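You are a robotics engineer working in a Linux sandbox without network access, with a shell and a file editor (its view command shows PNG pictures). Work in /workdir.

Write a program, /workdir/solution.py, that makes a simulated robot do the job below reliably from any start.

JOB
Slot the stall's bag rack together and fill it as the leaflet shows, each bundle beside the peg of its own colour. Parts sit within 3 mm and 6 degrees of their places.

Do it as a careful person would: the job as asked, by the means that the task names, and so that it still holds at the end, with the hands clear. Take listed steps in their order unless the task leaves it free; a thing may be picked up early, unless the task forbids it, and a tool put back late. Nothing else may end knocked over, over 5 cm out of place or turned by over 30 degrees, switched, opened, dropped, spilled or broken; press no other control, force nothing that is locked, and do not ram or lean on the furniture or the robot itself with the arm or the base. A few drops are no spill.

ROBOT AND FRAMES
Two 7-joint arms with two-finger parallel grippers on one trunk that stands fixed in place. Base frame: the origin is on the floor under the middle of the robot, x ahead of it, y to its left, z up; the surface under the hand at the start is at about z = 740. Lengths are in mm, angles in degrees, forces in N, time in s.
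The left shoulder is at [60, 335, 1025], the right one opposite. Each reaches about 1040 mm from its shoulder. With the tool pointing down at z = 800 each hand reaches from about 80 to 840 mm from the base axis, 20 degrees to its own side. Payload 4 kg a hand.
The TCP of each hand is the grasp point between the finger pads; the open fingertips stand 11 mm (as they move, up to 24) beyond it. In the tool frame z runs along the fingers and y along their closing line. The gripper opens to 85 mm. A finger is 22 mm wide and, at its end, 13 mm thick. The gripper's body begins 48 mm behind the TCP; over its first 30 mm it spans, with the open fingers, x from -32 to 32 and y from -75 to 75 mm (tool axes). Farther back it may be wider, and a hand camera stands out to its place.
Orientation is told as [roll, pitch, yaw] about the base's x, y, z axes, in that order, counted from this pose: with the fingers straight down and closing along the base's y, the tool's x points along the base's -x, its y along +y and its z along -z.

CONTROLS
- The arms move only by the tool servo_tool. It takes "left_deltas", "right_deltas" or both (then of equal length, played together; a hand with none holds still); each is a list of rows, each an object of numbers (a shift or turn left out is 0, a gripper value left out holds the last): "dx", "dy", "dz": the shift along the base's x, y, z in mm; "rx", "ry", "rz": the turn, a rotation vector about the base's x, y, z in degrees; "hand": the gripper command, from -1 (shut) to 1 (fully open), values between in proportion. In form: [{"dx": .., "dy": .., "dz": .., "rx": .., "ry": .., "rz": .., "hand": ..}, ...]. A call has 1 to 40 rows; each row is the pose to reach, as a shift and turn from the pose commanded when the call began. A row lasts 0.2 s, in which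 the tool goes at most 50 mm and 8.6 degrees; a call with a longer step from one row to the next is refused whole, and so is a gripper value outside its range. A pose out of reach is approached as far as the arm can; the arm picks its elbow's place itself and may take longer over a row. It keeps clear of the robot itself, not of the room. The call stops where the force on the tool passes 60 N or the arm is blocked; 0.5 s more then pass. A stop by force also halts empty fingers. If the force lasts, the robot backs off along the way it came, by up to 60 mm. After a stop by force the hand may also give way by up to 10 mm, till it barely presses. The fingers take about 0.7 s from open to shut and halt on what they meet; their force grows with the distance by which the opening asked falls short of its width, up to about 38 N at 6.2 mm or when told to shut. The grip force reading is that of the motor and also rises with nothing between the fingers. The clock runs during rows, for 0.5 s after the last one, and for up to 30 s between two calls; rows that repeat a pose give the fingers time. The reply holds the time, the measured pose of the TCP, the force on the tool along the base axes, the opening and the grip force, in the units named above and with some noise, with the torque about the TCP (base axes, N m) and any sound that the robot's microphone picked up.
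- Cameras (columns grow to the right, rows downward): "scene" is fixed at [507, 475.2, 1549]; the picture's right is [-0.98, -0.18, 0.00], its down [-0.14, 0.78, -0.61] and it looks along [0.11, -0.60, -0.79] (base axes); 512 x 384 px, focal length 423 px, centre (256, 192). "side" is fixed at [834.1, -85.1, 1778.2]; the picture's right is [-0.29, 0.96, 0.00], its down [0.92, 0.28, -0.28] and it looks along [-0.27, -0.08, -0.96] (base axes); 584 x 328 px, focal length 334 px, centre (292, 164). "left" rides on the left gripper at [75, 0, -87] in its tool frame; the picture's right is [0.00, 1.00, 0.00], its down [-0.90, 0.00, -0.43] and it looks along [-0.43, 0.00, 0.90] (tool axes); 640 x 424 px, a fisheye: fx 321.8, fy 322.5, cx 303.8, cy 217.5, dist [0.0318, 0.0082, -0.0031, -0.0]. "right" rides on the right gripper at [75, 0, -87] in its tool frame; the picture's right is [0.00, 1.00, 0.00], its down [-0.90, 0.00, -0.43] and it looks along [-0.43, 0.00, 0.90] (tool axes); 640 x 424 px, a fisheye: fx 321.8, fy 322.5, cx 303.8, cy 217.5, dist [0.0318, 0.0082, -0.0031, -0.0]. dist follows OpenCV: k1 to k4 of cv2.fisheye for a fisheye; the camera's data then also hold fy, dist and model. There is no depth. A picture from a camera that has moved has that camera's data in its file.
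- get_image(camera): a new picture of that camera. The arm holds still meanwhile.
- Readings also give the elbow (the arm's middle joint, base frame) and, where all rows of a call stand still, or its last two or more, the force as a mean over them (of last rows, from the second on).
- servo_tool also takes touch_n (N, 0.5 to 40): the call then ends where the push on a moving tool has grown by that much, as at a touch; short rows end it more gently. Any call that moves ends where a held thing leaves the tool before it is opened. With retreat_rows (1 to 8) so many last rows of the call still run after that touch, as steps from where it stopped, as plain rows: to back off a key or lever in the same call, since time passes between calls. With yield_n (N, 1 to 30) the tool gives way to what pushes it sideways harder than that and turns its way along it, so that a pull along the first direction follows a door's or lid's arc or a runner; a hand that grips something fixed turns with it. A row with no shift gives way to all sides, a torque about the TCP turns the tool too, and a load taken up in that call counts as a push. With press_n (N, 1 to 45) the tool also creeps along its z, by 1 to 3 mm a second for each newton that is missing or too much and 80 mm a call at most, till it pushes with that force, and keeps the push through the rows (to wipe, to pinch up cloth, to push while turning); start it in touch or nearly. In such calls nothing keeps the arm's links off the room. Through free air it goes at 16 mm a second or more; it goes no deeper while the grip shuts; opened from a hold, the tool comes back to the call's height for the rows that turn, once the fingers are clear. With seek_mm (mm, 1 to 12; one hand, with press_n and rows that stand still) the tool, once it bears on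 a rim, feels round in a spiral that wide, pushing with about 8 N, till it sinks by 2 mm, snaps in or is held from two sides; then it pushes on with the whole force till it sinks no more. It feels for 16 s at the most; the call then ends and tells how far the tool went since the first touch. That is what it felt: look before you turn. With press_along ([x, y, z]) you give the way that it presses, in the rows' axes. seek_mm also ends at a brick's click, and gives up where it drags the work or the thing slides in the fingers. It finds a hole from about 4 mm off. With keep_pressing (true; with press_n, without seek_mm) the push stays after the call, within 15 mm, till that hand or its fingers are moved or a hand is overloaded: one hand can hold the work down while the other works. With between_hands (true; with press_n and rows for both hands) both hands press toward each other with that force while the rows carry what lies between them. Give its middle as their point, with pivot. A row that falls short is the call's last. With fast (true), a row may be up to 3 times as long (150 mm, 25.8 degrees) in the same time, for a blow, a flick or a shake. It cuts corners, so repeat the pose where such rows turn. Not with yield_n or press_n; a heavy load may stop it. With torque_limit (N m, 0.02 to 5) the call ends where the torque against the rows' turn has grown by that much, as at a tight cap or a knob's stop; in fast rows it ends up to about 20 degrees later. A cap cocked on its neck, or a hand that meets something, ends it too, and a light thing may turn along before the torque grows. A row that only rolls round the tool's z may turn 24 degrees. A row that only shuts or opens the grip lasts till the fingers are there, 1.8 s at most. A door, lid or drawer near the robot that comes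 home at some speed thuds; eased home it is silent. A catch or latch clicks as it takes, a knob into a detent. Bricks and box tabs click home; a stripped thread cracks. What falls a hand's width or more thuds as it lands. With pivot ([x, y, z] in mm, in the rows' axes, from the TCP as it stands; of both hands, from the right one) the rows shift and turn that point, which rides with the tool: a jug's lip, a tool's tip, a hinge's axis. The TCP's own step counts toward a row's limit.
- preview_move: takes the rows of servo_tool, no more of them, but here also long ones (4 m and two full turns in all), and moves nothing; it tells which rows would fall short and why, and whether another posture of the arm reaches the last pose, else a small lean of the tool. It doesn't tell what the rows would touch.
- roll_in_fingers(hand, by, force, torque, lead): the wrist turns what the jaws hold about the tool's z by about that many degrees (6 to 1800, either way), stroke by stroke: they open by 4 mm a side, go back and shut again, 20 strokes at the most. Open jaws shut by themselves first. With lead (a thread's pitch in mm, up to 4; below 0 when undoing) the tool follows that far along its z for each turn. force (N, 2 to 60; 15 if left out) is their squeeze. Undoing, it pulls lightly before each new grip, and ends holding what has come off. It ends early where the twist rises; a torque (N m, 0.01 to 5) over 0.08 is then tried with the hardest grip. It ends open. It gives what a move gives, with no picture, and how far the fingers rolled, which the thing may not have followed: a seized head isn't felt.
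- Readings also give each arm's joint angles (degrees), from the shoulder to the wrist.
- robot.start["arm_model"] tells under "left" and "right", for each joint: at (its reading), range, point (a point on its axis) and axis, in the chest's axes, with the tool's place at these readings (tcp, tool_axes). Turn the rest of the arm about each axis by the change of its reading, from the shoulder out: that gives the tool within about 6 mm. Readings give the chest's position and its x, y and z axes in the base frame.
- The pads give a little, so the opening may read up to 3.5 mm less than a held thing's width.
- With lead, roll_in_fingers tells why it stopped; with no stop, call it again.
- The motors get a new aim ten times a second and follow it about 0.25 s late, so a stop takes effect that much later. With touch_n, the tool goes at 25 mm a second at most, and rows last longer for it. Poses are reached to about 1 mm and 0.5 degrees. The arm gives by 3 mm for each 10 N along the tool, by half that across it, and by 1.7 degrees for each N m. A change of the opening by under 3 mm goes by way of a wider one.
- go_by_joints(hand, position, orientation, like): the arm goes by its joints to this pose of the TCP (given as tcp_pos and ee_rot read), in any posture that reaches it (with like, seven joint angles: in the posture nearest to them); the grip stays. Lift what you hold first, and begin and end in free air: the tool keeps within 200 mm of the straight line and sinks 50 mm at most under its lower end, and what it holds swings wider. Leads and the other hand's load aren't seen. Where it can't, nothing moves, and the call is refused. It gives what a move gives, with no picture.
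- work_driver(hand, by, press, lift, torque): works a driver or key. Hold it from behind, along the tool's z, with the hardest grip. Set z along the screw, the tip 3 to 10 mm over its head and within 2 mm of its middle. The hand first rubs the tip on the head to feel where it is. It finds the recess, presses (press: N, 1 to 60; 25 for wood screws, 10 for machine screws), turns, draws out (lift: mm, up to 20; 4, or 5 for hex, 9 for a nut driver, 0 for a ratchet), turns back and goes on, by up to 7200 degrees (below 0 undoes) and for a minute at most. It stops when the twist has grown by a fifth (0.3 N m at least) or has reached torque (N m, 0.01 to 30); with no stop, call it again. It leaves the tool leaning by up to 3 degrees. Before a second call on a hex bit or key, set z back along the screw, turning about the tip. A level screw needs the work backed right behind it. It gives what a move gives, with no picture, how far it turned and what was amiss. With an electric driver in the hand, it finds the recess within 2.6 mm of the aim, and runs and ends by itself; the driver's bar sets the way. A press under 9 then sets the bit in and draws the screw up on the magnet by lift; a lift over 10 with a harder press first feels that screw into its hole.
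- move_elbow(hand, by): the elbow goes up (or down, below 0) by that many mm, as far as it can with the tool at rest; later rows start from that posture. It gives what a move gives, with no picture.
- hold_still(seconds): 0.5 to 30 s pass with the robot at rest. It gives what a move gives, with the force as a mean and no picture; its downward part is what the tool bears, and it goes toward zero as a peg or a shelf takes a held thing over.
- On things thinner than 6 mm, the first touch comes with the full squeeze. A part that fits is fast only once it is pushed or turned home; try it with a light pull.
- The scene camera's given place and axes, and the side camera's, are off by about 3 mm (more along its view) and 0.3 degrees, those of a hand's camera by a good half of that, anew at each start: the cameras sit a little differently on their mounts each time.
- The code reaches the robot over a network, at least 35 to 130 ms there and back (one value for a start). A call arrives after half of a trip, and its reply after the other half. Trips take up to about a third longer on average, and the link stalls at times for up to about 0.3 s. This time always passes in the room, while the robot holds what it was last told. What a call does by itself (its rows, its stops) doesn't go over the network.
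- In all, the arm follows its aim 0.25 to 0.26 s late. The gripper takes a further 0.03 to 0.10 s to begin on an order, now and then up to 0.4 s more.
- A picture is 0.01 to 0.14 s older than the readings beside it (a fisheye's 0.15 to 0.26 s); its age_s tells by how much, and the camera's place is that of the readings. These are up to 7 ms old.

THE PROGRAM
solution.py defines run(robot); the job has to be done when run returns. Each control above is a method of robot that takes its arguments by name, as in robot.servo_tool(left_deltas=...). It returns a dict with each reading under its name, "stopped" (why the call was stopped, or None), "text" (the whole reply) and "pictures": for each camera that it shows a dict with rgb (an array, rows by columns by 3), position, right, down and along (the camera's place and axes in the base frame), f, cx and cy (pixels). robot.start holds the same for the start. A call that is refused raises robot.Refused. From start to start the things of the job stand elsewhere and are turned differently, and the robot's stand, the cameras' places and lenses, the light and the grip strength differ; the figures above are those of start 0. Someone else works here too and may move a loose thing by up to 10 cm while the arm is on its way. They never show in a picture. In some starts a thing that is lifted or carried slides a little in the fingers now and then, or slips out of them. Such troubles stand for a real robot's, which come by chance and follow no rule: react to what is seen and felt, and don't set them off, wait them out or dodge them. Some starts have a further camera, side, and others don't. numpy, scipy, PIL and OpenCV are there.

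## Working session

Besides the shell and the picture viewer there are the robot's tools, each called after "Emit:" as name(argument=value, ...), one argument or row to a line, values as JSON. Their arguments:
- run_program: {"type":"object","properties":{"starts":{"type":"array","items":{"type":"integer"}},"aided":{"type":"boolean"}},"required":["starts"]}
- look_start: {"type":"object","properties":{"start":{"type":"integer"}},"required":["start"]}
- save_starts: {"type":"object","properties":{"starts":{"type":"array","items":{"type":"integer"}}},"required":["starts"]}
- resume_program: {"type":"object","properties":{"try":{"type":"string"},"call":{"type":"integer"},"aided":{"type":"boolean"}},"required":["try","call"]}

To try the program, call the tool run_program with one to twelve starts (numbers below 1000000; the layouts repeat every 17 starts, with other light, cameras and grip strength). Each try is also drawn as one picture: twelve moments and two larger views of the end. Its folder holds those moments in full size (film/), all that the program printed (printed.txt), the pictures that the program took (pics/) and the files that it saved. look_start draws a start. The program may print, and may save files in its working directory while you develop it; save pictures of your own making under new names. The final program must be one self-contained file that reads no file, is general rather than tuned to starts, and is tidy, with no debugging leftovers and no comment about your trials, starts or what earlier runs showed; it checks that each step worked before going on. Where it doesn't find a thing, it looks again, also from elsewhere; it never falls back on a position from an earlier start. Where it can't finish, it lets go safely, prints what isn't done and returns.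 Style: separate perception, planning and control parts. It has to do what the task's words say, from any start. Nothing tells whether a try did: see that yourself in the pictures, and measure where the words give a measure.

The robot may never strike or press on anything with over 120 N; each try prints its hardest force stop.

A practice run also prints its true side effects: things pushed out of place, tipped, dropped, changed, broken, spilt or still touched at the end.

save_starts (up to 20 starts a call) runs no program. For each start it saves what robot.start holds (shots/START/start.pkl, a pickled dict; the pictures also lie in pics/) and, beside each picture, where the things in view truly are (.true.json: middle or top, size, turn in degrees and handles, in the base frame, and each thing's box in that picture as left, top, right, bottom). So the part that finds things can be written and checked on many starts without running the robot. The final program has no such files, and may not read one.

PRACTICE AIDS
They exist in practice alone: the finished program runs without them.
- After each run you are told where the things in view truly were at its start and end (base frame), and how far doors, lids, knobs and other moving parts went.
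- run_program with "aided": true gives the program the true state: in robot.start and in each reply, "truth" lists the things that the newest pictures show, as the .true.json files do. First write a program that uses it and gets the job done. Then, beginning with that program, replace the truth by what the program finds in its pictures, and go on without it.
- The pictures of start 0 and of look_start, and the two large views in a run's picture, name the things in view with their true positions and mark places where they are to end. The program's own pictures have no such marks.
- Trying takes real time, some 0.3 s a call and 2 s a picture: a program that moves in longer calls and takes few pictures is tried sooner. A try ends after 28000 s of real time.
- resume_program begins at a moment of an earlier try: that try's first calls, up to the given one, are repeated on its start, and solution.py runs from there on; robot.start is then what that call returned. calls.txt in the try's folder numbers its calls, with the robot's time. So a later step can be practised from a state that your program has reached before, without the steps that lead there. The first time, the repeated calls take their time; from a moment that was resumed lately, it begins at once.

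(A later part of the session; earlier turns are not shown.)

```bash
cd /workdir; cat src/00_head.py src/10_geom.py src/20_shapes.py
```

```text
"""Assemble the stall's bag rack as its leaflet shows, and fill it.

The leaflet's steps: two slotted sides into the base's grooves, five cross walls onto them, four pegs into
the base, two posts, the sign into the posts, and each bundle beside the peg of its colour.

Lengths are in mm and angles in degrees; a pose is a 4 x 4 matrix in the robot's base frame.
"""
import copy
import itertools
from dataclasses import dataclass
from functools import cached_property

import cv2
import numpy as np
from scipy import ndimage
from scipy.spatial.transform import Rotation


# ======================================================================================================
# Geometry
# ======================================================================================================

X, Y, Z = np.eye(3)


def shift(x=0.0, y=0.0, z=0.0):
    pose = np.eye(4)
    pose[:3, 3] = x, y, z
    return pose


def turn(axis, degrees=1.0):
    pose = np.eye(4)
    pose[:3, :3] = Rotation.from_rotvec(np.multiply(axis, degrees), degrees=True).as_matrix()
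    return pose


def twist(six):
    return shift(*six[:3]) @ turn(six[3:])


def untwist(pose):
    return np.r_[pose[:3, 3], Rotation.from_matrix(pose[:3, :3]).as_rotvec(degrees=True)]


def level(x, y, z, yaw=0.0):
    return shift(x, y, z) @ turn(Z, yaw)


def inv(pose):
    return np.linalg.inv(pose)


def apply(pose, points):
    return np.asarray(points, float) @ np.swapaxes(pose[..., :3, :3], -1, -2) + (
        pose[:3, 3] if pose.ndim == 2 else pose[..., None, :3, 3])


def place_of(pose):
    return pose[..., :3, 3]


def yaw_of(pose):
    return float(np.degrees(np.arctan2(pose[1, 0], pose[0, 0])))


def length(vectors):
    return np.linalg.norm(vectors, axis=-1)


def unit(vectors):
    return vectors / np.maximum(length(vectors), 1e-9)[..., None]


def angle(a, b):
    return np.degrees(np.arccos(np.clip(np.sum(unit(a) * unit(b), -1), -1, 1)))


def wrap(degrees):
    return (degrees + 180.0) % 360.0 - 180.0


def distance(a, b):
    return float(length(place_of(a) - place_of(b)))


def swing(a, b):
    """The shortest turn that takes direction a to direction b, as a rotation vector."""
    return unit(np.cross(a, b)) * angle(a, b)


class Boxes:
    """A set of oriented boxes, for clearances and lines of sight."""

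    def __init__(self, poses=(), halves=()):
        self.poses = np.reshape(poses, (-1, 4, 4)).astype(float)
        self.halves = np.reshape(halves, (-1, 3)).astype(float)

    @classmethod
    def spanning(cls, *spans):
        """Boxes given as (x0, x1, y0, y1, z0, z1)."""
        spans = np.reshape(spans, (-1, 3, 2))
        return cls([shift(*s.mean(1)) for s in spans], abs(spans[..., 1] - spans[..., 0]) / 2)

    @classmethod
    def bar(cls, a, b, half):
        return cls([shift(*(a + b) / 2) @ turn(swing(Z, b - a))], [(half, half, length(b - a) / 2 + half)])

    def __add__(self, other):
        return Boxes(np.concatenate([self.poses, other.poses]), np.concatenate([self.halves, other.halves]))

    def at(self, pose):
        return Boxes(pose @ self.poses, self.halves)

    def near(self, point, reach):
        keep = self.distances(point[None])[0] < reach
        return Boxes(self.poses[keep], self.halves[keep])

    def grown(self, by):
        return Boxes(self.poses, np.maximum(self.halves + by, 0.05))

    def heights(self):
        """The lowest and the highest z of each box."""
        extent = np.sum(abs(self.poses[:, 2, :3]) * self.halves, 1)
        return self.poses[:, 2, 3] - extent, self.poses[:, 2, 3] + extent

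    def each(self):
        return [Boxes(pose, half) for pose, half in zip(self.poses, self.halves)]

    def corners(self):
        signs = np.array(list(itertools.product((-1, 1), repeat=3)))
        return apply(self.poses, signs * self.halves[:, None]).reshape(-1, 3)

    def local(self, points):
        """Points in every box's own axes: points by boxes by 3."""
        axes = self.poses[:, :3, :3]
        turned = points @ axes.transpose(1, 0, 2).reshape(3, -1)
        return turned.reshape(len(points), len(axes), 3) - np.einsum('bi,bij->bj', place_of(self.poses), axes)

    def distances(self, points):
        return length(np.maximum(abs(self.local(points)) - self.halves, 0))

    def entries(self, eye, points):
        """Where the rays from an eye through points first enter a box, as shares of the way to the points."""
        start = self.local(eye[None])
        ray = self.local(points) - start
        ray = np.where(abs(ray) < 1e-9, 1e-9, ray)
        a, b = (-self.halves - start) / ray, (self.halves - start) / ray
        enter, leave = np.minimum(a, b).max(2), np.maximum(a, b).min(2)
        return np.where((enter < leave) & (enter > 0), enter, np.inf).min(1, initial=np.inf)

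    def hide(self, eye, points):
        """Which of the points cannot be seen from the eye."""
        return self.entries(eye, points) < 1

    def gaps(self, poses, others, limit=25.0):
        """Clearance from the other boxes, up to limit, with this set carried to each of the poses."""
        mine = (poses[:, None] @ self.poses).reshape(-1, 4, 4)
        halves = np.tile(self.halves, (len(poses), 1))
        extent = (abs(mine[:, :3, :3]) @ halves[..., None])[:, None, :, 0] + limit
        extent = extent + (abs(others.poses[:, :3, :3]) @ others.halves[..., None])[..., 0]
        i, j = np.nonzero((abs(place_of(mine)[:, None] - place_of(others.poses)) < extent).all(2))
        axes_a, axes_b = mine[i, :3, :3].transpose(0, 2, 1), others.poses[j, :3, :3].transpose(0, 2, 1)
        crossed = unit(np.cross(axes_a[:, :, None], axes_b[:, None]).reshape(-1, 9, 3) + 1e-7 * axes_a[:, :1])
        axes = np.concatenate([axes_a, axes_b, crossed], 1)
        apart = abs(axes @ (place_of(others.poses[j]) - place_of(mine[i]))[..., None])
        apart -= abs(axes @ mine[i, :3, :3]) @ halves[i, :, None]
        apart -= abs(axes @ others.poses[j, :3, :3]) @ others.halves[j, :, None]
        result = np.full(len(poses), limit)
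        np.minimum.at(result, i // len(self.halves), apart[..., 0].max(1, initial=-1e9))
        return result


# ======================================================================================================
# The kit and the gripper
# ======================================================================================================

def segment(a, b, spacing=8.0):
    """Samples along a straight edge: rows of a point and the edge's direction."""
    a, b = np.asarray(a, float), np.asarray(b, float)
    count = max(2, int(round(length(b - a) / spacing)))
    inset = min(0.35, 2.0 / length(b - a))
    along = np.linspace(inset, 1 - inset, count)[:, None]
    return np.hstack([a + along * (b - a), np.tile(unit(b - a), (count, 1))])


def loop(corners, spacing=8.0):
    return np.vstack([segment(a, b, spacing) for a, b in zip(corners, np.roll(corners, -1, 0))])


def rectangle(x0, x1, y0, y1, z, spacing=8.0):
    return loop([(x0, y0, z), (x1, y0, z), (x1, y1, z), (x0, y1, z)], spacing)


def circle(x, y, z, radius, count=10):
    a = np.arange(count) * 2 * np.pi / count
    return np.c_[x + radius * np.cos(a), y + radius * np.sin(a), z + 0 * a, -np.sin(a), np.cos(a), 0 * a]


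def prism(outline, thickness, spacing=8.0):
    """The edges of an outline in the x-z plane that is extruded along y."""
    half = thickness / 2
    faces = [loop([(x, y, z) for x, z in outline], spacing) for y in (-half, half)]
    return np.vstack(faces + [segment((x, -half, z), (x, half, z), 1.5 + thickness / 12) for x, z in outline])


def notched(width, height, slots=(), slot_width=6.4, depth=0.0):
    """A plate's outline with slots cut from its top edge (depth > 0) or its bottom edge (depth < 0)."""
    w, h = width / 2, height / 2 * (-1 if depth < 0 else 1)
    outline = [(w, h), (w, -h), (-w, -h), (-w, h)]
    for x in slots:
        x0, x1 = x - slot_width / 2, x + slot_width / 2
        outline += [(x0, h), (x0, h - depth), (x1, h - depth), (x1, h)]
    return outline


class Shape:
    """A thing's model: the boxes that it fills and the edges that it shows."""

    def __init__(self, name, boxes, lines):
        self.name, self.boxes, self.lines = name, boxes, lines
        corners = boxes.corners()
        self.size = corners.max(0) - corners.min(0)
        self.flips = [np.eye(4), turn(X, 180)]        # the ways round in which it fills the same box

    def edges(self, eye):
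        """The edge samples that the thing itself leaves in sight of an eye, given in its own frame."""
        return self.lines[~self.boxes.grown(-0.4).hide(eye, self.lines[:, :3])]


def assembly(members):
    """Shapes, each given with its pose, as one shape."""
    lines = [np.c_[apply(pose, shape.lines[:, :3]), shape.lines[:, 3:] @ pose[:3, :3].T] for shape, pose in members]
    return Shape('assembly', sum((shape.boxes.at(pose) for shape, pose in members), Boxes()), np.vstack(lines))


class PegShape(Shape):
    """A round head on a stem; the origin is the middle of the head and the stem points along -z."""
    RADIUS, HALF, STEM_RADIUS, TIP = 9.5, 10.0, 4.0, -24.0

    def __init__(self):
        boxes = Boxes.spanning((-8.5, 8.5, -8.5, 8.5, -self.HALF, self.HALF), (-4, 4, -4, 4, self.TIP, -self.HALF))
        super().__init__('peg', boxes, np.zeros((0, 6)))
        self.size = np.array([19.0, 19.0, 34.0])

    def edges(self, eye):
        head = self.outline(eye, self.RADIUS, -self.HALF, self.HALF, 1.0)
        stem = self.outline(eye, self.STEM_RADIUS, self.TIP, -self.HALF, 0.5)
        ray = eye - stem[:, :3]
        sight = stem[:, None, :3] + np.linspace(1, 30, 20)[:, None] * unit(ray)[:, None]
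        hidden = ((length(sight[..., :2]) < self.RADIUS + 0.5) & (abs(sight[..., 2]) < self.HALF)).any(1)
        return np.vstack([head, stem[~hidden & (stem[:, 2] < -self.HALF - 1)]])

    @staticmethod
    def outline(eye, radius, low, high, bevel):
        toward = np.arctan2(eye[1], eye[0])
        spread = np.arccos(min(1.0, radius / max(length(eye[:2]), 1e-6)))
        rows = []
        for z, outward in ((low, -1), (high, 1)):
            rim = circle(0, 0, z - outward * bevel * 0.4, radius - bevel * 0.4, int(radius * 3))
            facing = rim[:, :2] @ eye[:2] > radius ** 2
            rows.append(rim[facing != ((eye[2] - z) * outward > 0)])
        if spread > 0.3:
            for a in (toward - spread, toward + spread):
                x, y = radius * np.cos(a), radius * np.sin(a)
                rows.append(segment((x, y, low), (x, y, high), 3.0))
        return np.vstack(rows)


def plate(name, width, thickness, height, **slots):
    boxes = Boxes([np.eye(4)], [(width / 2, thickness / 2, height / 2)])
    return Shape(name, boxes, prism(notched(width, height, **slots), thickness))


COLOURS = ('red', 'green', 'purple', 'orange')        # from the sign's end to the front, as on the leaflet
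# Paints, by hue, least saturation and how far brightness makes up for saturation (see tones_of).
PAINTS = {'red': (10, 0.45, 0), 'green': (-147, 0.3, 0), 'purple': (68, 0.33, 0), 'orange': (-54, 0.54, 0.7),
          'teal': (172, 0.22, 0), 'wood': (-52, 0.13, 0)}
WALL_Y = (96.0, 48.0, 0.0, -48.0, -96.0)
BAY_Y = (72.0, 24.0, -24.0, -72.0)
GROOVE_X, PEG_X, POST_X, POST_Y = 88.5, 122.0, 60.0, 132.0
BASE_HEIGHT, BAR_HEIGHT, SOCKET_DEPTH = 22.0, 20.0, 14.0
POST_SLOT, SIGN_NOTCH, BAND = 26.0, 12.0, 13.0
TABLE, STAND_FLOOR = 740.0, 6.0
WORKSPACE = (180, 980, -700, 560)
BAR_HOLES = (-130.0, -78.0, -26.0, 26.0)
BAR_POSTS = (78.0, 130.0)
STAND_SLOTS = np.arange(-140.0, 141.0, 40.0)

SIDE = plate('side', 228, 6, 68, slots=WALL_Y[::-1], slot_width=7.0, depth=27.0)
WALL = plate('wall', 208, 6, 64, slots=(-GROOVE_X, GROOVE_X), depth=-27.0)
SIGN = plate('sign', 200, 4, 70, slots=(-POST_X, POST_X), slot_width=16.4, depth=-SIGN_NOTCH)
SIGN.lines = np.vstack([SIGN.lines] + [                                # its printed panels
    loop([(-94.5, y, -19.6), (94.5, y, -19.6), (94.5, y, 29.5), (-94.5, y, 29.5)], 12.0) for y in (-2, 2)])
POST = plate('post', 16, 16, 140, slots=(0,), slot_width=4.4, depth=POST_SLOT)
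POST.lines = POST.lines[:, [1, 0, 2, 4, 3, 5]]                         # its slot runs along x, as the sign does
POST.flips = [flip @ turn(Z, degrees) for flip in POST.flips for degrees in (0, 90)]
BUNDLE = plate('bundle', 163, 34, 103)
BUNDLE.lines = np.vstack([BUNDLE.lines] + [                            # its band
    segment((x, y, z), end, spacing) for x in (-BAND, BAND) for y, z in ((-17, 51.5), (17, -51.5))
    for end, spacing in (((x, -y, z), 3.0), ((x, y, -z), 10.0))])
PEG = PegShape()

# The rack's frame lies on the base's top face, midway between the grooves: x toward the pegs, y toward the sign.
BASE_OUTLINE = (-107.75, 138.25, -126.0, 152.0)
BASE = Shape('base', Boxes.spanning((*BASE_OUTLINE, -BASE_HEIGHT, 0)), np.vstack(
    [rectangle(*BASE_OUTLINE, 0, 16.0)]
    + [rectangle(x - 3.2, x + 3.2, -114.2, 114.2, 0, 10.0) for x in (-GROOVE_X, GROOVE_X)]
    + [rectangle(x - 8.2, x + 8.2, POST_Y - 8.2, POST_Y + 8.2, 0, 4.0) for x in (-POST_X, POST_X)]
    + [circle(PEG_X, y, 0, 4.2) for y in BAY_Y]))
# The bar in which the pegs and posts are kept; its frame lies on its top face with x toward the posts.
BAR = Shape('bar', Boxes.spanning((-154, 154, -20, 20, -BAR_HEIGHT, 0)), np.vstack(
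    [rectangle(-154, 154, -20, 20, z, 14.0) for z in (0, -BAR_HEIGHT)] + [circle(x, 0, 0, 4.2) for x in BAR_HOLES]
    + [segment((x, -18, z), (x, 18, z), 2.5) for x in (-154, 154) for z in (0, -BAR_HEIGHT)]))

# The plates' stand; its frame lies on the table, with x along the plates.
STAND_COMBS = ((-48, -28), (28, 48))
STAND = Shape('stand', Boxes.spanning((-79.5, 79.5, -157.5, 157.5, 0, STAND_FLOOR),
                                      *((*comb, -157.5, 157.5, STAND_FLOOR, 22) for comb in STAND_COMBS)), np.vstack(
    [rectangle(-79.5, 79.5, -157.5, 157.5, STAND_FLOOR, 12.0)]
    + [rectangle(*comb, y + 4, y + 36, 22) for comb in STAND_COMBS for y in STAND_SLOTS[:-1]]))
# The leaflet's board; its frame lies midway on its foot, with z up the board and x out of its back.
LEAFLET = Shape('leaflet', Boxes.spanning((0, 4, -210, 210, 0, 300)),
                loop([(0, -210, 0), (0, 210, 0), (0, 210, 300), (0, -210, 300)], 14.0))
LEAFLET_LEAN = 30.0

# The edges of the open finger pads in the tool frame, by which a hand's camera is located on its mount.
PADS = Shape('pads', Boxes.spanning((0, 1, 0, 1, -301, -300)), np.vstack([
    segment(np.multiply(a, (1, side, 1)), np.multiply(b, (1, side, 1)), spacing)
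    for side in (-1, 1) for a, b, spacing in (
        ((11, 42.9, -24), (11, 42.9, 8), 3), ((11, 49.6, -24), (11, 49.6, 8), 3),
        ((11, 42.9, 10.2), (11, 49.6, 10.2), 1.2), ((11, 42.9, -26.7), (11, 49.6, -26.7), 1.2),
        ((9, 42.6, 10.2), (-8, 42.6, 10.2), 2), ((-10.1, 42.6, -22), (-10.1, 42.6, 6), 3))]))
CAMERA_MOUNT = shift(75, 0, -87) @ turn(Y, -25.5) @ turn(Z, 90)
DOWN = turn(Y, 180)                                   # the tool's axes with the fingers straight down


def finger_reach(width):
    """How far the fingertips stand beyond the TCP at an opening."""
    return float(np.interp(width, (0, 20, 35, 47, 65, 85), (24.0, 23.6, 22.5, 21.0, 17.3, 11.0)))


def sliding_freedoms(grip):
    """Which of a held part's six freedoms the pads leave open, given its pose in the tool frame."""
    closing = abs(grip[1, :3]) > 0.7
    return np.r_[~closing, closing]


def gripper_boxes(width):
    """The hand at an opening, in the tool frame."""
    y, tip = width / 2, finger_reach(width)
    pairs = [(-11, 11, y, y + 13, tip - 45, tip),                      # finger
             (-13, 13, y + 3, y + 32, tip - 57, tip - 43),             # its lever
             (-13, 13, y + 25, y + 35, tip - 57, tip - 27),            # the lever's heel
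             (-19.5, 19.5, min(y + 3, 6), y + 17, -60, tip - 45),      # inner link
             (-15, 15, 57, 75, -95, -36),                              # outer link
             (-30, 30, 20, 40, -100, -62)]
    mirrored = [(x0, x1, -y1, -y0, z0, z1) for x0, x1, y0, y1, z0, z1 in pairs]
    return Boxes.spanning(*pairs, *mirrored,
                          (-30, 30, -24, 24, -100, -49),               # palm
                          (-15, 15, -57, 57, -95, -72),
                          (-38, 38, -38, 38, -310, -100),              # wrist
                          (-54, -29, -17, 17, -122, -82),
                          (38, 99, -16, 16, -128, -90),                # camera
                          (63, 90, -16, 16, -90, -83),
                          (35, 82, -46, 46, -180, -128))
```

```bash
cd /workdir; cat src/45_observe.py src/37_fallen.py src/50_reach.py
```

```text
class Observer:
    """Keeps the scene in step with what the pictures show."""

    def __init__(self, scene):
        self.scene = scene

    def refit(self, name, shots, spans=(6.0,), support=0.3):
        """Fit a fixture near its known pose; tells whether it is there."""
        scene = self.scene
        model, blockers = scene.model(name), scene.boxes([name, *scene.fast(name)])
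        if match := best_of([settle(model, scene.frames[name], shots, blockers, span) for span in spans], support, 40):
            scene.frames[name] = match.pose
        return match is not None

    def find_rack(self, shots):
        if 'rack' in self.scene.frames and self.refit('rack', shots, (6.0, 16.0), 0.6):
            return True
        if match := find_base(shots, WORKSPACE):
            self.scene.frames['rack'] = match.pose
        return match is not None

    def tie(self, shots):
        """The shots with their cameras moved a little, so that they agree with all that is known of the table."""
        tied = []
        for shot in shots:
            model = assembly([(shape, inv(shot.pose) @ pose) for shape, pose in self.scene.things()])
            guess = sweep(model, shot.pose, [shot], (0, 0, 0, 0.6, 0.6, 0), (1, 1, 1, 0.2, 0.2, 1))
            match = fit(model, guess, [shot], np.array([1, 1, 1, 0.2, 0.2, 0.2]), reaches=(3, 2, 1.5), prior=shot.pose)
            tied.append(shot.moved(shot.pose @ inv(match.pose)) if match.holds(0.4, 60) else shot)
        return tied

    def recheck(self, shots):
        """See which of the loose things are still in their places."""
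        scene = self.scene
        for name in ('bar', 'stand'):
            if name in scene.frames and not self.refit(name, shots, (6.0, 16.0)):
                scene.forget(name)
        gone = [part for part in scene.parts if part.place and not part.seat and not self.confirm(part, shots)]
        for part in gone:
            scene.lose(part)

    def find_missing(self, shots):
        """Look for what has no place, standing as it would: the plates to the left of the rack, the bar to its right."""
        scene = self.scene
        x, y, _ = place_of(scene.middle())
        if 'leaflet' not in scene.frames and (match := find_leaflet(shots, scene.frames['rack'])):
            scene.frames['leaflet'] = match.pose
        for part in scene.missing(BUNDLE):
            match = find_upright_bundle(part.colour, shots, WORKSPACE, scene.boxes())
            if match and (part.last is None or match.holds(0.6)):
                part.place = scene.place_at(part, match.pose)
        if 'bar' not in scene.frames and (match := find_bar(shots, (x - 280, x + 400, y - 560, y - 100), scene.boxes())):
            scene.frames['bar'] = match.pose
        if 'bar' in scene.frames:
            self.find_posts(shots)
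        self.find_plates(shots, (x - 280, x + 300, y + 100, y + 460))
        for part in scene.missing(PEG):
            if match := find_peg(part.colour, shots, WORKSPACE, scene.boxes(), scene.lookalikes(part)):
                part.place = scene.place_at(part, match.pose)

    def find_fallen(self, part, shots, support=0.68):
        """Look for a part in any pose; it may even have dropped into its seat."""
        scene = self.scene
        match = find_in_any_pose(part.shape, part.colour, shots, assembly(scene.things([part])))
        if match and match.holds(support):
            part.place = scene.place_at(part, match.pose)
            for seat in scene.open_seats(part) if part in scene.due() else ():
                if distance(scene.pose(seat), match.pose) < 6 and match.pose[2, 2] > 0.99:
                    self.check_place(part, seat, shots)
        return match

    def find_posts(self, shots):
        scene = self.scene
        for place in scene.vacant([Place('bar', post_in_bar(np.eye(4), x), SOCKET_DEPTH) for x in BAR_POSTS]):
            for part in scene.missing(POST)[:1]:
                if settle(POST, scene.pose(place), shots, scene.boxes(), 4.0).holds(0.4 if part.last is None else 0.65):
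                    part.place = place
                    self.refit('bar', shots)

    def find_plates(self, shots, area):
        scene, found = self.scene, []
        for shape in (SIDE, SIGN, WALL):
            stored = [scene.pose(part.place) for part in scene.plates() if part.place and not part.seat]
            yaws = yaw_of(stored[0]) + np.arange(-4.0, 5.0) if stored else np.arange(0, 180, 2.0)
            if parts := [part for part in scene.missing(shape) if part.last is None]:
                blockers = scene.boxes(['stand'])
                for part, match in zip(parts, find_stored_plates(shape, parts[0].colour, len(parts), shots, area,
                                                                 blockers, yaws)):
                    part.place = Place('table', match.pose)
                    found.append(part)
        if found and 'stand' not in scene.frames:
            first = scene.pose(found[0].place)
            x, y, _ = apply(inv(first), [place_of(scene.pose(part.place)) for part in found]).T
            middle = apply(first, (np.median(x), (y.min() + y.max()) / 2, 0))
            scene.frames['stand'] = level(*middle[:2], TABLE, yaw_of(first))
            self.refit('stand', shots, (6.0, 24.0))
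        for part in found:
            part.place = scene.place_at(part, scene.pose(part.place))

    def match_part(self, part, pose, shots, slack, span=5.0):
        """Fit a part that rests near a pose; span widens the search along its loose freedoms first."""
        blockers = self.scene.boxes([part])
        if part.shape is PEG:
            view = PegView(part.colour, place_of(pose), shots, blockers, self.scene.lookalikes(part))
            blob = view.fit(pose, np.r_[abs(pose[:3, :3]) @ slack[:3], slack[3:5]])
            outlines = [fit(PEG, guess, shots, slack, blockers, prior=pose) for guess in (pose, blob.pose)]
            return (best_of(outlines, 0.55) or blob) if blob.holds(0.6, 20) else None
        spans = np.where(slack >= 2, span * np.array([1, 1, 1, 0.6, 0.6, 0.6]), 0.0)
        guess = sweep(part.shape, pose, shots, spans, np.maximum(spans / 6, 0.5), blockers)
        return best_of([fit(part.shape, guess, shots, slack, blockers, (3, 2, 1.5))], 0.4)

    def confirm(self, part, shots):
        """Refine the place of a part that should be at rest where it was last seen; tells whether it may be there."""
        scene = self.scene
        pose, guesses, span = scene.pose(part.place), [np.eye(4)], 5.0
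        if part.place.awry:
            slack, span = np.array([2, 2, 2, 1, 1, 1]), 3.0
        elif part.shape is PEG:
            slack = np.array([4, 4, 0.5, 0, 0, 0]) if abs(pose[2, 2]) > 0.95 else np.array([0.7, 4, 4, 15, 1, 0])
        elif part.shape is POST:
            slack = np.array([3, 3, 0.5, 0.5, 0.5, 1.5])
        elif part.shape is BUNDLE:
            slack = np.array([4, 3, 0.5, 0.3, 0.3, 2])
        else:
            slack, foot = np.array([4, 3, 0.5, 1.5, 0.3, 2]), shift(z=8 - part.shape.size[2] / 2)
            guesses += [foot @ turn(X, lean) @ inv(foot) for lean in (-10, -5, 5, 10) if len(shots) > 1]
        matches = [self.match_part(part, pose @ guess, shots, slack, span) for guess in guesses]
        match = best_of([match for match in matches if match], 0.55 if part.place.awry and len(shots) > 1 else 0.4)
        print('   confirm', part, match and (round(match.support, 2), match.count, untwist(inv(pose) @ match.pose).round(1)))  # DBG
        if match:
            part.place = scene.place_at(part, match.pose)
        return match is not None or not self.in_sight(part, pose, shots)

    def in_sight(self, part, pose, shots):
        blockers = self.scene.boxes([part])
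        return any(len(edges_in_sight(part.shape, pose, shot, blockers))
                   > 0.35 * len(part.shape.edges(apply(inv(pose), shot.eye))) for shot in shots)

    def check_place(self, part, place, shots, support=0.4):
        """Measure a part at a place; it counts as seated only if it sits as it should. Tells whether it is there."""
        scene = self.scene
        meant = scene.pose(place)
        match = self.match_part(part, meant, shots, np.array([3, 1.9, 1.9, 1.9, 1.9, 1.9]))
        if match is None or match.support < support:
            return False
        error = untwist(inv(meant) @ match.pose)
        print('   verify', part, round(match.support, 2), match.count, error.round(1))  # DBG
        if length(error[:3]) > (4.5 if part.shape in (BUNDLE, PEG) else 3.5) or length(error[3:]) > 5:
            part.place, part.seat = scene.place_at(part, match.pose), None
            print('OFF', part, error.round(1))  # DBG
        else:
            part.place = place
            part.seat = place if any(distance(scene.pose(seat), meant) < 1 for seat in seats_for(part)) else None
        return True

    def register(self, name, shots, held):
        """Tie shots to a fixture: the first one gives its pose, and the others' cameras are moved to agree.

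        Returns the shots that can be used, or nothing if the first one shows that the fixture is not in its place.
        """
        scene = self.scene
        model, frame, blockers = scene.model(name), scene.frames[name], scene.boxes([name, *scene.fast(name)]) + held
        matches = []
        for shot in shots:
            guess = sweep(model, frame, [shot], (4, 4, 0, 0, 0, 0.6), (0.8, 0.8, 1, 1, 1, 0.3), blockers)
            matches.append(fit(model, guess, [shot], np.array([3, 3, 1, 0.25, 0.25, 0.5]), blockers, (3, 2, 1.5)))
        print('   register', [(round(m.support, 2), m.count, untwist(inv(frame) @ m.pose)[[0, 1, 2, 5]].round(1)) for m in matches])  # DBG
        if matches[0].count < 25:
            return shots
        if not matches[0].holds(0.35):
            return []
        seen = matches[0].pose
        scene.frames[name] = level(*place_of(seen), yaw_of(seen))
        return [shot.moved(seen @ inv(match.pose)) for shot, match in zip(shots, matches) if match.holds(0.35, 25)]

    def examine(self, part, tool, grip, shots):
        """The pose in the tool frame of a part that was taken up from a fall, whichever way round it is held."""
        matches = ways_round(part.shape, tool @ grip, shots, self.scene.boxes([part]))
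        print('   examine', part, *[(round(m.support, 2), m.count, untwist(inv(tool @ grip @ f) @ m.pose).round(1)) for m, f in zip(matches, part.shape.flips)])  # DBG
        match = max(matches, key=lambda match: match.support + 0.03 * (match is matches[0]))
        grip = inv(tool) @ match.pose if match.holds(0.45) else grip
        return grip @ turn(X, 180) if part.shape is BUNDLE and grip[2, 2] > 0 else grip

    def in_hand(self, part, tool, grip, shots):
        """The held part's pose in the tool frame, or None if it can't be made out.

        Between the pads it can only slide and pivot; it is taken to have done so only if that fits clearly better.
        """
        shape, pose, blockers = part.shape, tool @ grip, self.scene.boxes([part])
        free, pads = sliding_freedoms(grip), apply(inv(grip), 14 * Z)
        firm = fit(shape, pose, shots, np.where(free, (0.8, 0.8, 0.8, 0.3, 0.3, 0.3), 0.25), blockers, (3, 2, 1.5))
        sinking = free[:3] * -pose[2, :3]
        guesses = [sweep(shape, pose @ shift(*sunk * sinking), shots, free * 8, np.ones(6), blockers, pads)
                   for sunk in ((0,) if shape is PEG else (0, 14, 28))]
        slid = max((fit(shape, guess, shots, np.where(free, 3.0, 0.25), blockers, (3, 2, 1.5)) for guess in guesses),
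                   key=lambda match: match.support * (match.count > 0.6 * firm.count))
        gain = slid.support - firm.support
        match = best_of([slid if gain > 0.1 and gain * firm.count > 8 else firm], 0.4)
        print('   in hand', part, firm.count, *[(round(m.support, 2), untwist(inv(pose) @ m.pose)[free].round(1)) for m in (firm, slid)], 'SLID' if match is slid else '')  # DBG
        return match and inv(tool) @ match.pose


class FreshEdges:
    """The edges in a picture that the known things neither explain nor hide."""

    def __init__(self, shot, known):
        self.shot = copy.copy(shot)
        self.shot.tensor = 1.5 * cv2.GaussianBlur(shot.tensor, (0, 0), 0.9)
        rows, columns = shot.rgb.shape[:2]
        pixels = np.stack(np.meshgrid(np.arange(1, columns, 3), np.arange(1, rows, 3)), -1)
        depth = np.minimum([known.boxes.entries(shot.eye, shot.eye + shot.rays(row)) for row in pixels], 2000)
        self.depth = cv2.resize(np.float32(depth) + 3, (columns, rows), interpolation=cv2.INTER_NEAREST)
        explained = np.uint8(shot.masked)
        lines = edges_in_sight(known, np.eye(4), shot, Boxes())
        strokes = shot.project(lines[:, None, :3] + np.array([[-7], [7]]) * lines[:, None, 3:])[0]
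        cv2.polylines(explained, np.round(strokes).astype(np.int32), False, 1, 2)
        self.depth[explained > 0] = 0

    def open(self, points):
        pixels, inside = self.shot.project(points)
        return inside & (length(points - self.shot.eye) < sample(self.depth, pixels))

    def evidence(self, points, directions):
        """How far the picture speaks for (above 0) or against (below 0) edges through points."""
        pixels, normals, _ = self.shot.edge_normals(points, directions)
        return (self.shot.edge_strength(pixels, normals) - 0.35) * self.open(points)

    def segments(self, plan, colour):
        """The straight edges that border on a paint, as pairs of points on a plan."""
        pixels, inside = self.shot.project(plan.points)
        tones = sample(self.shot.tones, pixels) * inside[..., None]
        layers = (150 + 70 * tones[..., 2], 128 + 130 * (tones[..., 0] - tones[..., 1]))
        found = [cv2.createLineSegmentDetector().detect(np.uint8(np.clip(layer, 0, 255)))[0] for layer in layers]
        ends = np.concatenate([np.zeros((0, 1, 4))] + [ends for ends in found if ends is not None]).reshape(-1, 2, 2)
        ends = plan.points[0, 0] + np.pad(ends * plan.cell, ((0, 0), (0, 0), (0, 1)))
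        ends = ends[length(ends[:, 1] - ends[:, 0]) > 35]
        points = np.linspace(ends[:, 0], ends[:, 1], 9, axis=1)
        across = 2.5 * np.cross(Z, unit(ends[:, 1] - ends[:, 0]))[:, None]
        paint = np.maximum(self.shot.paint(colour), paint_in(self.shot.tones, colour, faint=True))
        painted = np.max([sample(paint, self.shot.project(points + side)[0]).mean(1) for side in (-across, across)], 0)
        pixels, inside = self.shot.project(points)
        return ends[(painted > 0.3) & ((inside & (sample(self.depth, pixels) > 1)).mean(1) > 0.6)]


def lines_in_space(views, colour, longest, count=18):
    """The clearest straight edges that the pictures agree on, as pairs of end points."""
    plan = Plan(WORKSPACE, TABLE + 50, 1.2)
    found = [view.segments(plan, colour) for view in views]
    seen_by = np.repeat(np.arange(len(views)), [len(segments) for segments in found])
    eyes = np.array([view.shot.eye for view in views])[seen_by]
    rays = np.concatenate(found) - eyes[:, None]
    normals = unit(np.cross(rays[:, 0], rays[:, 1]))
    facing = rays @ normals.T
    reach = (np.sum(eyes * normals, 1) - eyes @ normals.T)[:, None] / np.where(facing == 0, 1e-9, facing)
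    on_table = (abs(eyes[:, 2, None, None] + reach * rays[..., 2:] - TABLE - 100) < 103).all(1)
    i, j = np.nonzero(on_table & on_table.T & (seen_by[:, None] < seen_by) & (abs(normals @ normals.T) < 0.98))
    ends = np.hstack([eyes[a, None] + reach[a, :, b, None] * rays[a] for a, b in ((i, j), (j, i))])
    along = np.sum(ends * unit(np.cross(normals[i], normals[j]))[:, None], -1)
    shared = np.ptp(along[:, :2], axis=1) + np.ptp(along[:, 2:], axis=1) - np.ptp(along, axis=1)
    good = (shared > 25) & (np.ptp(along, axis=1) < longest + 10)
    i, j, lines = i[good], j[good], np.take_along_axis(ends, along.argsort(1)[:, [0, 3], None], 1)[good]
    spans = lines[:, 1] - lines[:, 0]
    points = np.linspace(lines[:, 0], lines[:, 1], 10, axis=1)[:, 1:-1]
    scores = sum(view.evidence(points, unit(spans)[:, None]).sum(1) for view in views) * np.sqrt(length(spans))
    best = []
    while len(best) < count and scores.max(initial=0) > 0:
        best.append(lines[scores.argmax()])
        planes = unit(np.cross(best[-1][0] - eyes, best[-1][1] - eyes))
        used = (abs(np.sum(rays * planes[:, None], -1)) < 2.0).all(1)
        scores[used[i] | used[j]] = 0
    return np.reshape(best, (-1, 2, 3))


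def box_evidence(views, halves, lines, poses):
    """The evidence for a box's edges at each of many poses."""
    points, directions = apply(poses, lines[:, :3]), lines[:, 3:] @ poses[:, :3, :3].transpose(0, 2, 1)
    faces = np.sign(lines[:, :3]) * (abs(lines[:, :3]) > halves - 0.01)
    total = np.zeros(len(poses))
    for view in views:
        if view.shot.project(points[0])[1].any():
            eyes = np.einsum('ni,nij->nj', view.shot.eye - place_of(poses), poses[:, :3, :3])
            total += (view.evidence(points, directions) * (eyes[:, None] * faces > halves).any(-1)).sum(1)
    return np.where(place_of(poses)[:, 2] - abs(poses[:, 2, :3]) @ halves > TABLE - 4, total, -np.inf)


def boxes_on_line(views, halves, a, b, others):
    """The likeliest poses of a box (longest along x) that has a long edge on a line, each with its evidence.

    Its roll about the line is told by its other long edges, and by any other lines that then lie in its broad faces.
    """
    span = min(length(b - a) / 2, halves[0])
    frame = shift(*(a + b) / 2) @ turn(swing(X, b - a))
    rolls = np.array([turn(X, degrees) for degrees in np.arange(0, 360, 70 / halves[1:].max())])
    corners = [(y * halves[1], z * halves[2]) for y in (-1, 1) for z in (-1, 1)]
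    rails = np.vstack([segment((-span, y, z), (span, y, z), span / 3) for y, z in corners])
    whole = prism(notched(2 * halves[0], 2 * halves[2]), 2 * halves[1], 10.0)
    slides = np.array([shift(x) for x in np.arange(span - halves[0] - 6, halves[0] - span + 6, 2.0)])
    found = []
    for corner in corners[:2]:
        poses = frame @ rolls @ shift(0, *corner)
        ends = abs(apply(inv(poses), others.reshape(-1, 3))).reshape(len(poses), -1, 2, 3)
        in_face = (abs(ends[..., 1] - halves[1]) < 2.5) & (ends < halves * (2, 1, 1) + 4).all(-1)
        scores = box_evidence(views, halves, rails, poses) + 15 * in_face.all(2).sum(1)
        peaks = np.flatnonzero((scores == ndimage.maximum_filter1d(scores, 9, mode='wrap')) & np.isfinite(scores))
        for pose in poses[peaks[np.argsort(-scores[peaks])[:3]]]:
            scores_along = box_evidence(views, halves, whole, pose @ slides)
            found.append((scores_along.max(), pose @ slides[scores_along.argmax()]))
    return found


def ways_round(shape, pose, shots, blockers):
    """Fits of a part that about fills the box at a pose, one for each way round."""
    spans = np.where(np.r_[shape.size, 0, 0, 0] > 40, 6.0, 0.0)
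    return [fit(shape, sweep(shape, pose @ flip, shots, spans, np.full(6, 1.5), blockers), shots, np.full(6, 3.0), blockers)
            for flip in shape.flips]


def find_in_any_pose(shape, colour, shots, known):
    """A plate, post or bundle however it lies, from the edges that the known things leave unexplained."""
    def merit(match):
        lines = [edges_in_sight(shape, match.pose, view.shot, Boxes()) for view in views]
        return match.support ** 2 * sum(view.evidence(apply(match.pose, seen[:, :3]), seen[:, 3:] @ match.pose[:3, :3].T).sum()
                                        for view, seen in zip(views, lines) if len(seen))

    views = [FreshEdges(shot, known) for shot in shots]
    lengthwise = turn(Y, 90) if shape is POST else np.eye(4)
    halves = abs(lengthwise[:3, :3]) @ shape.size / 2
    lines = lines_in_space(views, colour, shape.size.max())
    found = [entry for a, b in lines for entry in boxes_on_line(views, halves, a, b, lines)]
    core = np.array([(x, 0, 0) for x in (-halves[0] / 3, 0, halves[0] / 3)])
    poses = []
    for evidence, pose in sorted(found, key=lambda entry: -entry[0]):
        if (len(poses) < 4 and evidence > 0 and all(distance(pose, other) > 6 for other in poses)
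                and known.boxes.grown(-1.5).distances(apply(pose, core)).min() > 0):
            poses.append(pose)
    matches = [match for pose in poses for match in ways_round(shape, pose @ lengthwise, shots, known.boxes)]
    print('   fallen', *sorted([(round(merit(m)), round(m.support, 2), place_of(m.pose).round().astype(int).tolist(), round(angle(m.pose[:3, 2], Z))) for m in matches])[::-1][:4])  # DBG
    match = max(matches, key=lambda match: merit(match) * (1 + 0.05 * match.pose[2, 2]), default=None)
    return match if match and merit(match) > 15 else None

# ======================================================================================================
# Planning: reach and paths
# ======================================================================================================

class Arm:
    """What one arm can reach, judged with its elbow up."""

    def __init__(self, side, model, chest):
        joints = np.array(model['point'], float) + chest
        self.side, self.sign = side, 1.0 if side == 'left' else -1.0
        self.shoulder = np.r_[joints[0, :2], joints[1, 2]]
        self.upper, self.fore = length(joints[3] - joints[1]), length(joints[5] - joints[3])
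        self.hand = length(np.array(model['tcp']) + chest - joints[5])

    def posture(self, tools):
        """For tool poses: the wrist's place, its bend, the hand's spin from the middle of its range, the forearm."""
        fingers = tools[..., :3, 2]
        wrist = place_of(tools) - self.hand * fingers
        span = np.minimum(length(wrist - self.shoulder), self.upper + self.fore - 1e-3)[..., None]
        out = unit(wrist - self.shoulder)
        up = unit(Z - out * out[..., 2:])
        along = (self.upper ** 2 - self.fore ** 2 + span ** 2) / (2 * span)
        forearm = (span - along) * out - np.sqrt(np.maximum(self.upper ** 2 - along ** 2, 0)) * up
        hinge = -unit(np.cross(forearm, fingers))
        closing = tools[..., :3, 1]
        spin = np.degrees(np.arctan2(np.sum(np.cross(closing, hinge) * fingers, -1), np.sum(closing * hinge, -1)))
        return wrist, angle(forearm, fingers), spin, forearm

    def margin(self, tools, strict=True):
        """How far tool poses lie inside the arm's range, in mm of reach or their like; negative if outside."""
        wrist, bend, spin, _ = self.posture(tools)
        span = length(wrist - self.shoulder)
        limits = [self.upper + self.fore - 3 - span, span - 270, 3 * (112 - bend), wrist[..., 0] - 160]
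        if strict:
            limits += [3 * (bend - 15), 2 * (145 - abs(spin)), wrist[..., 0] - 190, self.sign * wrist[..., 1] + 130]
        return np.min(limits, 0)

    def gaps(self, tools, body, others):
        """Clearance of the hand (a body in the tool frame) and of the forearm from other boxes, up to 80 mm."""
        wrist, _, _, forearm = self.posture(tools)
        along = [others.distances(wrist - share * forearm).min(1) - 50 for share in np.linspace(0, 1, 6)]
        return np.min([body.gaps(tools, others, 80.0), *along], 0)

    def parked(self):
        """A pose out to the arm's own side, from which the other arm is free to work."""
        return level(430, self.shoulder[1] + self.sign * 130, TABLE + 290, 180 + self.sign * 20) @ DOWN

    def pulled_in(self, tools):
        """Tool poses drawn level toward the shoulder as far as is needed to reach them."""
        out = self.posture(tools)[0] - self.shoulder
        limit = np.sqrt(np.maximum((self.upper + self.fore - 3.5) ** 2 - out[:, 2] ** 2, 0))
        tools = tools.copy()
        tools[:, :2, 3] -= unit(out[:, :2]) * np.maximum(length(out[:, :2]) - limit, 0)[:, None]
        return tools

    def yaw_and_lean(self, tool, spin=None):
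        """A tool pose as a yaw, counted on through the last joint's range, and a lean from the vertical."""
        lean = swing(-Z, tool[:3, 2])
        yaw = yaw_of(turn(-lean) @ tool @ DOWN)
        wrist, _, usual, _ = self.posture(tool)
        out = wrist - self.shoulder
        near = 180 + np.degrees(np.arctan2(out[1], out[0])) + (usual if spin is None else spin)
        return near + wrap(yaw - near), lean

    def between(self, start, goal, shares, spin=None):
        """Tool poses on the way from start to goal, turning the way round that the last joint allows."""
        (yaw0, lean0), (yaw1, lean1) = self.yaw_and_lean(start, spin), self.yaw_and_lean(goal)
        if angle(start[:3, 1], goal[:3, 1]) < 12 and spin is None:
            yaw1 = yaw0 + wrap(yaw1 - yaw0)
        shares = np.asarray(shares, float)[:, None]
        turns = (Rotation.from_rotvec(lean0 + shares * (lean1 - lean0), degrees=True)
                 * Rotation.from_rotvec((yaw0 + shares * (yaw1 - yaw0)) * Z, degrees=True))
        poses = np.tile(np.eye(4), (len(shares), 1, 1))
        poses[:, :3, :3] = turns.as_matrix() @ DOWN[:3, :3]
        poses[:, :3, 3] = place_of(start) + shares * (place_of(goal) - place_of(start))
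        return poses


def line(start, goal, count=12):
    """Poses on the straight way from start to goal."""
    return np.array([start @ twist(share * untwist(inv(start) @ goal)) for share in np.linspace(0, 1, count)])


def turned_between(poses):
    steps = poses[1:, :3, :3] @ poses[:-1, :3, :3].transpose(0, 2, 1)
    return np.degrees(Rotation.from_matrix(steps).magnitude())


def resample(poses, mm, degrees):
    """Rows along a finely sampled path, none longer than mm or degrees, eased in and out."""
    effort = np.maximum(length(np.diff(place_of(poses), axis=0)) / mm, turned_between(poses) / degrees)
    effort = np.r_[0, np.cumsum(effort + 1e-9)]
    total = effort[-1]
    if total <= 2.5:
        marks = np.linspace(0, total, int(np.ceil(total)) + 1)[1:]
    else:
        marks = np.r_[np.linspace(0.5, total - 0.5, int(np.ceil(total - 1)) + 1), total]
    rows = []
    for mark in marks:
        i = int(np.clip(np.searchsorted(effort, mark), 1, len(effort) - 1))
        share = (mark - effort[i - 1]) / (effort[i] - effort[i - 1])
        rows.append(poses[i - 1] @ twist(share * untwist(inv(poses[i - 1]) @ poses[i])))
    return np.array(rows)
```

```bash
cd /workdir/dev; cat q2.py q3.py; cat ed.py; cat build.py; cat drop.py plan1.py; ls *.pkl; ls ../ ../runs 2>/dev/null | head -50
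```

```text
from rp import *
R15='015_start36 015_start37 015_start34 015_start44 015_start39 015_start38'
TR={0:[(560,122,780)],1:[(479,-83,765),(560,122,780)],2:[(526,89,794)],3:[(549,311,783)],4:[(572,-80,802)],5:[(572,-80,802),(519,143,783)],6:[(426,30,821)],7:[(663,-170,816)],8:[(569,-113,796),(663,-170,816)],9:[(663,167,764)],10:[(548,103,830)],11:[(550,-110,797)],12:[(412,-37,843)],13:[(403,-343,757)],15:[(600,-291,771)],16:[(0,0,0)]}
def cases(sel):
    for n,ev in enumerate(events(R15,'find_fallen')):
        if n in sel and n in TR:
            sc,ob,(part,shots)=ev.load()
            for p in sc.parts:
                if p.place and p.place.local[0,3]>1500: p.place=p.seat=None
            yield n,ev,sc,ob,part,shots
if __name__=='__main__':
  for n,ev,sc,ob,part,shots in cases(eval(sys.argv[1])):
    t0=time.time(); sol.print=lambda *a:None
    if len(sys.argv)>2: shots=shots[:11]
    shots=ob.tie(shots); ob.recheck(shots); shots=ob.tie(shots); t1=time.time(); print(n,'missing',[str(p) for p in sc.parts if not p.place])
    if len(sys.argv)<3: sol.print=print
    parts=[part]+[p for p in sc.missing(part.shape) if p is not part and len(TR[n])>1][:1]; its=[]; kb=sc.boxes()
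    for p in parts:
        m=ob.find_fallen(p,shots)
        print(n,p,m and (fmt(min((place_of(m.pose)-t for t in TR[n]),key=length)),round(angle(m.pose[:3,2],Z)),round(m.support,2),m.count),'t',round(t1-t0),round(time.time()-t1),flush=True)
        if m: its.append((p.shape,m.pose)); pickle.dump(m.pose,open(f'/tmp/fall_{n}_{len(its)}.pkl','wb'))
    if len(sys.argv)<3: sol.print=lambda *a:None; ob.recheck(shots); pickle.dump(dict(frames=sc.frames,parts=[(p.place and p.place.__dict__,bool(p.seat)) for p in sc.parts],table=table_map(shots,sc.boxes())),open(f'fall{n}.pkl','wb'))
    im=cv2.resize(draw(shots[-2],its,k=2,blockers=kb,crop=(70,570,0,330)),(500,330),interpolation=cv2.INTER_AREA); cv2.putText(im,f'{n}',(5,20),0,.7,(255,255,0),2); cv2.imwrite(f'/tmp/q2_{n:02d}.png',im)
from q2 import *
ims=[]
for n,ev,sc,ob,part,shots in cases(eval(sys.argv[1])):
    shots=ob.tie(shots); known=assembly(sc.things()); views=[FreshEdges(s,known) for s in shots]
    L=lines_in_space(views,part.colour,part.shape.size.max()); print(n,[(a.round().astype(int).tolist(),b.round().astype(int).tolist()) for a,b in L][:8])
    for k in eval(sys.argv[2]):
        s=shots[k]; im=draw(s,[(known,np.eye(4),(255,0,255))],k=2)
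        try: im2=draw(s,[(part.shape,pickle.load(open(f'/tmp/fall_{n}_1.pkl','rb')))],k=2,blockers=known.boxes); m=(im2==(0,255,255)).all(2)|(im2[...,0]<im2[...,2]-60); im[m]=im2[m]
        except Exception: pass
        for a,b in L: cv2.polylines(im,[((s.project(np.linspace(a,b,9))[0]+.5)*2*16).astype(np.int32)],False,(0,0,255),1,cv2.LINE_AA,4)
        u,v=s.project(np.array(TR[n][-1],float))[0]; u=int(np.clip(u,130,510)); v=int(np.clip(v,110,310))
        ims.append(im[2*v-220:2*v+220,2*u-260:2*u+260])
save('../v/a.png',grid(ims,3))
import sys
def sub(f, a, b, n=1):
    p='/workdir/src/'+f; s=open(p).read()
    assert s.count(a)>=1, (f, a)
    assert n!=1 or s.count(a)==1, ('many', f, a)
    open(p,'w').write(s.replace(a,b))
def between(f, a, b, new):
    """replace from the start of a up to (not including) b"""
    p='/workdir/src/'+f; s=open(p).read()
    i=s.index(a); j=s.index(b,i+1) if b else len(s)
    open(p,'w').write(s[:i]+new+s[j:])
import glob,sys
src=''.join(open(f).read() for f in sorted(glob.glob('/workdir/src/*.py')))
extra=''.join(open(f).read() for f in sys.argv[1:])
open('/workdir/solution.py','w').write(src.rstrip('\n')+'\n'+extra)
open('/workdir/dev/sol.py','w').write(src)


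import os, random, resource
def _slot():
    try:
        os.makedirs('/tmp/slots', exist_ok=True)
        for i in range(100):
            try: os.mkdir(f'/tmp/slots/{i}'); return i
            except FileExistsError: pass
    except Exception: pass
    return random.randrange(100)
DROP = dict(plan=None, done=0, armed=None)
_pick, _servo = Job.pick, Hand.servo
def pick(self, hand, move):
    DROP['armed'] = None
    _pick(self, hand, move)
    if DROP['plan'] is None:
        DROP['slot'] = _slot(); DROP['plan'] = list(PLANS[DROP['slot'] % len(PLANS)]); print('PLAN', DROP['slot'], DROP['plan'])
    part = move.part; n = sum(bool(p.seat) for p in self.scene.all(part.shape))
    for item in DROP['plan']:
        if item[0] == part.shape.name and n >= item[1] and move.target and any(distance(self.scene.pose(s), self.scene.pose(move.target)) < 1 for s in seats_for(part)):
            DROP['plan'].remove(item); DROP['armed'] = [hand, item[2]]; break
Job.pick = pick
_follow = Hand.follow
def servo(self, poses, opening=None, **options):
    a = DROP['armed']
    if a and a[0] is self and self.part and a[1] >= 1000:
        a[1] -= 1000
        if a[1] < len(poses):
            DROP['armed'] = None; k = a[1]; poses = poses[:k + 3]; start = self.pose; rows = []
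            for j, pose in enumerate(poses):
                six = np.r_[place_of(pose) - place_of(start), untwist(pose @ inv(start))[3:]]
                rows.append(dict(zip(('dx', 'dy', 'dz', 'rx', 'ry', 'rz'), np.round(six, 3).tolist())))
                if j >= k: rows[-1]['hand'] = float(min(1, (self.width + 8) / 42.5 - 1))
            self.readings = self.other.readings = self.robot.servo_tool(**{f'{self.side}_deltas': rows})
            self.pose = self.measured(); self.gain = 1.0
            _servo(self, [self.pose] * 2, 0.0)
            print('DROPPED', self.part, 'row', k)
            return False
        a[1] += 1000 - len(poses)
    return _servo(self, poses, opening, **options)
def follow(self, legs, opening=None, mm=40.0, degrees=7.0, **options):
    a = DROP['armed']
    if a and a[0] is self and self.part and a[1] < 1000 and len(legs) == 3:
        n = 0; last = self.pose
        for leg in legs:
            if distance(last, leg[-1]) > 0.05: n += len(resample(np.array([last, *leg]), mm, degrees)) + 1; last = leg[-1]
        a[1] = 1000 + min(int(a[1] * n), n - 1)
    return _follow(self, legs, opening, mm, degrees, **options)
Hand.servo, Hand.follow = servo, follow
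_run2 = run
def run(robot):
    _run2(robot)
    import builtins; builtins.print('rss', resource.getrusage(resource.RUSAGE_SELF).ru_maxrss // 1024)
PLANS = [[('side', 0, .1), ('side', 1, .5), ('wall', 0, .3), ('wall', 0, .9)],
         [('wall', 0, .1), ('wall', 1, .5), ('wall', 2, .2), ('wall', 3, .95)],
         [('wall', 2, .7), ('wall', 3, .15), ('wall', 4, .35), ('post', 0, .2)],
         [('wall', 4, .95), ('post', 0, .1), ('post', 1, .6), ('sign', 0, .3), ('bundle', 0, .4)],
         [('post', 0, .5), ('post', 1, .95), ('sign', 0, .1), ('bundle', 0, .2), ('bundle', 1, .6)],
         [('sign', 0, .7), ('bundle', 0, .1), ('bundle', 1, .5), ('bundle', 2, .75), ('bundle', 3, .3)],
         [('bundle', 0, .95), ('bundle', 1, .2), ('bundle', 2, .4), ('bundle', 3, .6)]]
def debug_hook(self):
    for p in self.scene.parts:
        if not p.place and not p.held:
            print('GIVEN UP', p); p.place = p.seat = Place('table', shift(2000, 2000 + 200 * self.scene.parts.index(p), 800))
    if not DROP['plan'] and DROP['plan'] is not None: raise RuntimeError('STOP')
Job.debug_hook = debug_hook
Job.MOST_SETBACKS = 8
_fast = Scene.fast
Scene.fast = lambda self, name: [p for p in _fast(self, name) if p.seat.frame == 'rack']
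fall0.pkl
fall1.pkl
fall10.pkl
fall11.pkl
fall12.pkl
fall13.pkl
fall15.pkl
fall16.pkl
fall2.pkl
fall3.pkl
fall4.pkl
fall5.pkl
fall6.pkl
fall7.pkl
fall8.pkl
fall9.pkl
lay0.pkl
lay1.pkl
lay10.pkl
lay11.pkl
lay12.pkl
lay13.pkl
lay14.pkl
lay15.pkl
lay16.pkl
lay2.pkl
lay3.pkl
lay4.pkl
lay5.pkl
lay6.pkl
lay7.pkl
lay8.pkl
lay9.pkl
../:
dev
pics
runs
shots
solution.py
src
start0
tt.py
v

../runs:
002_start0
003_start0
004_start0
005_start1
005_start2
006_start0
006_start3
006_start4
006_start5
006_start6
006_start7
006_start8
006_start9
007_start10
007_start11
007_start12
007_start13
007_start14
007_start15
007_start16
008_start0
009_start0
009_start12
009_start5
010_start0
010_start12
010_start13
010_start2
010_start3
010_start5
011_start18
011_start19
011_start21
011_start23
011_start24
011_start25
011_start26
011_start27
```

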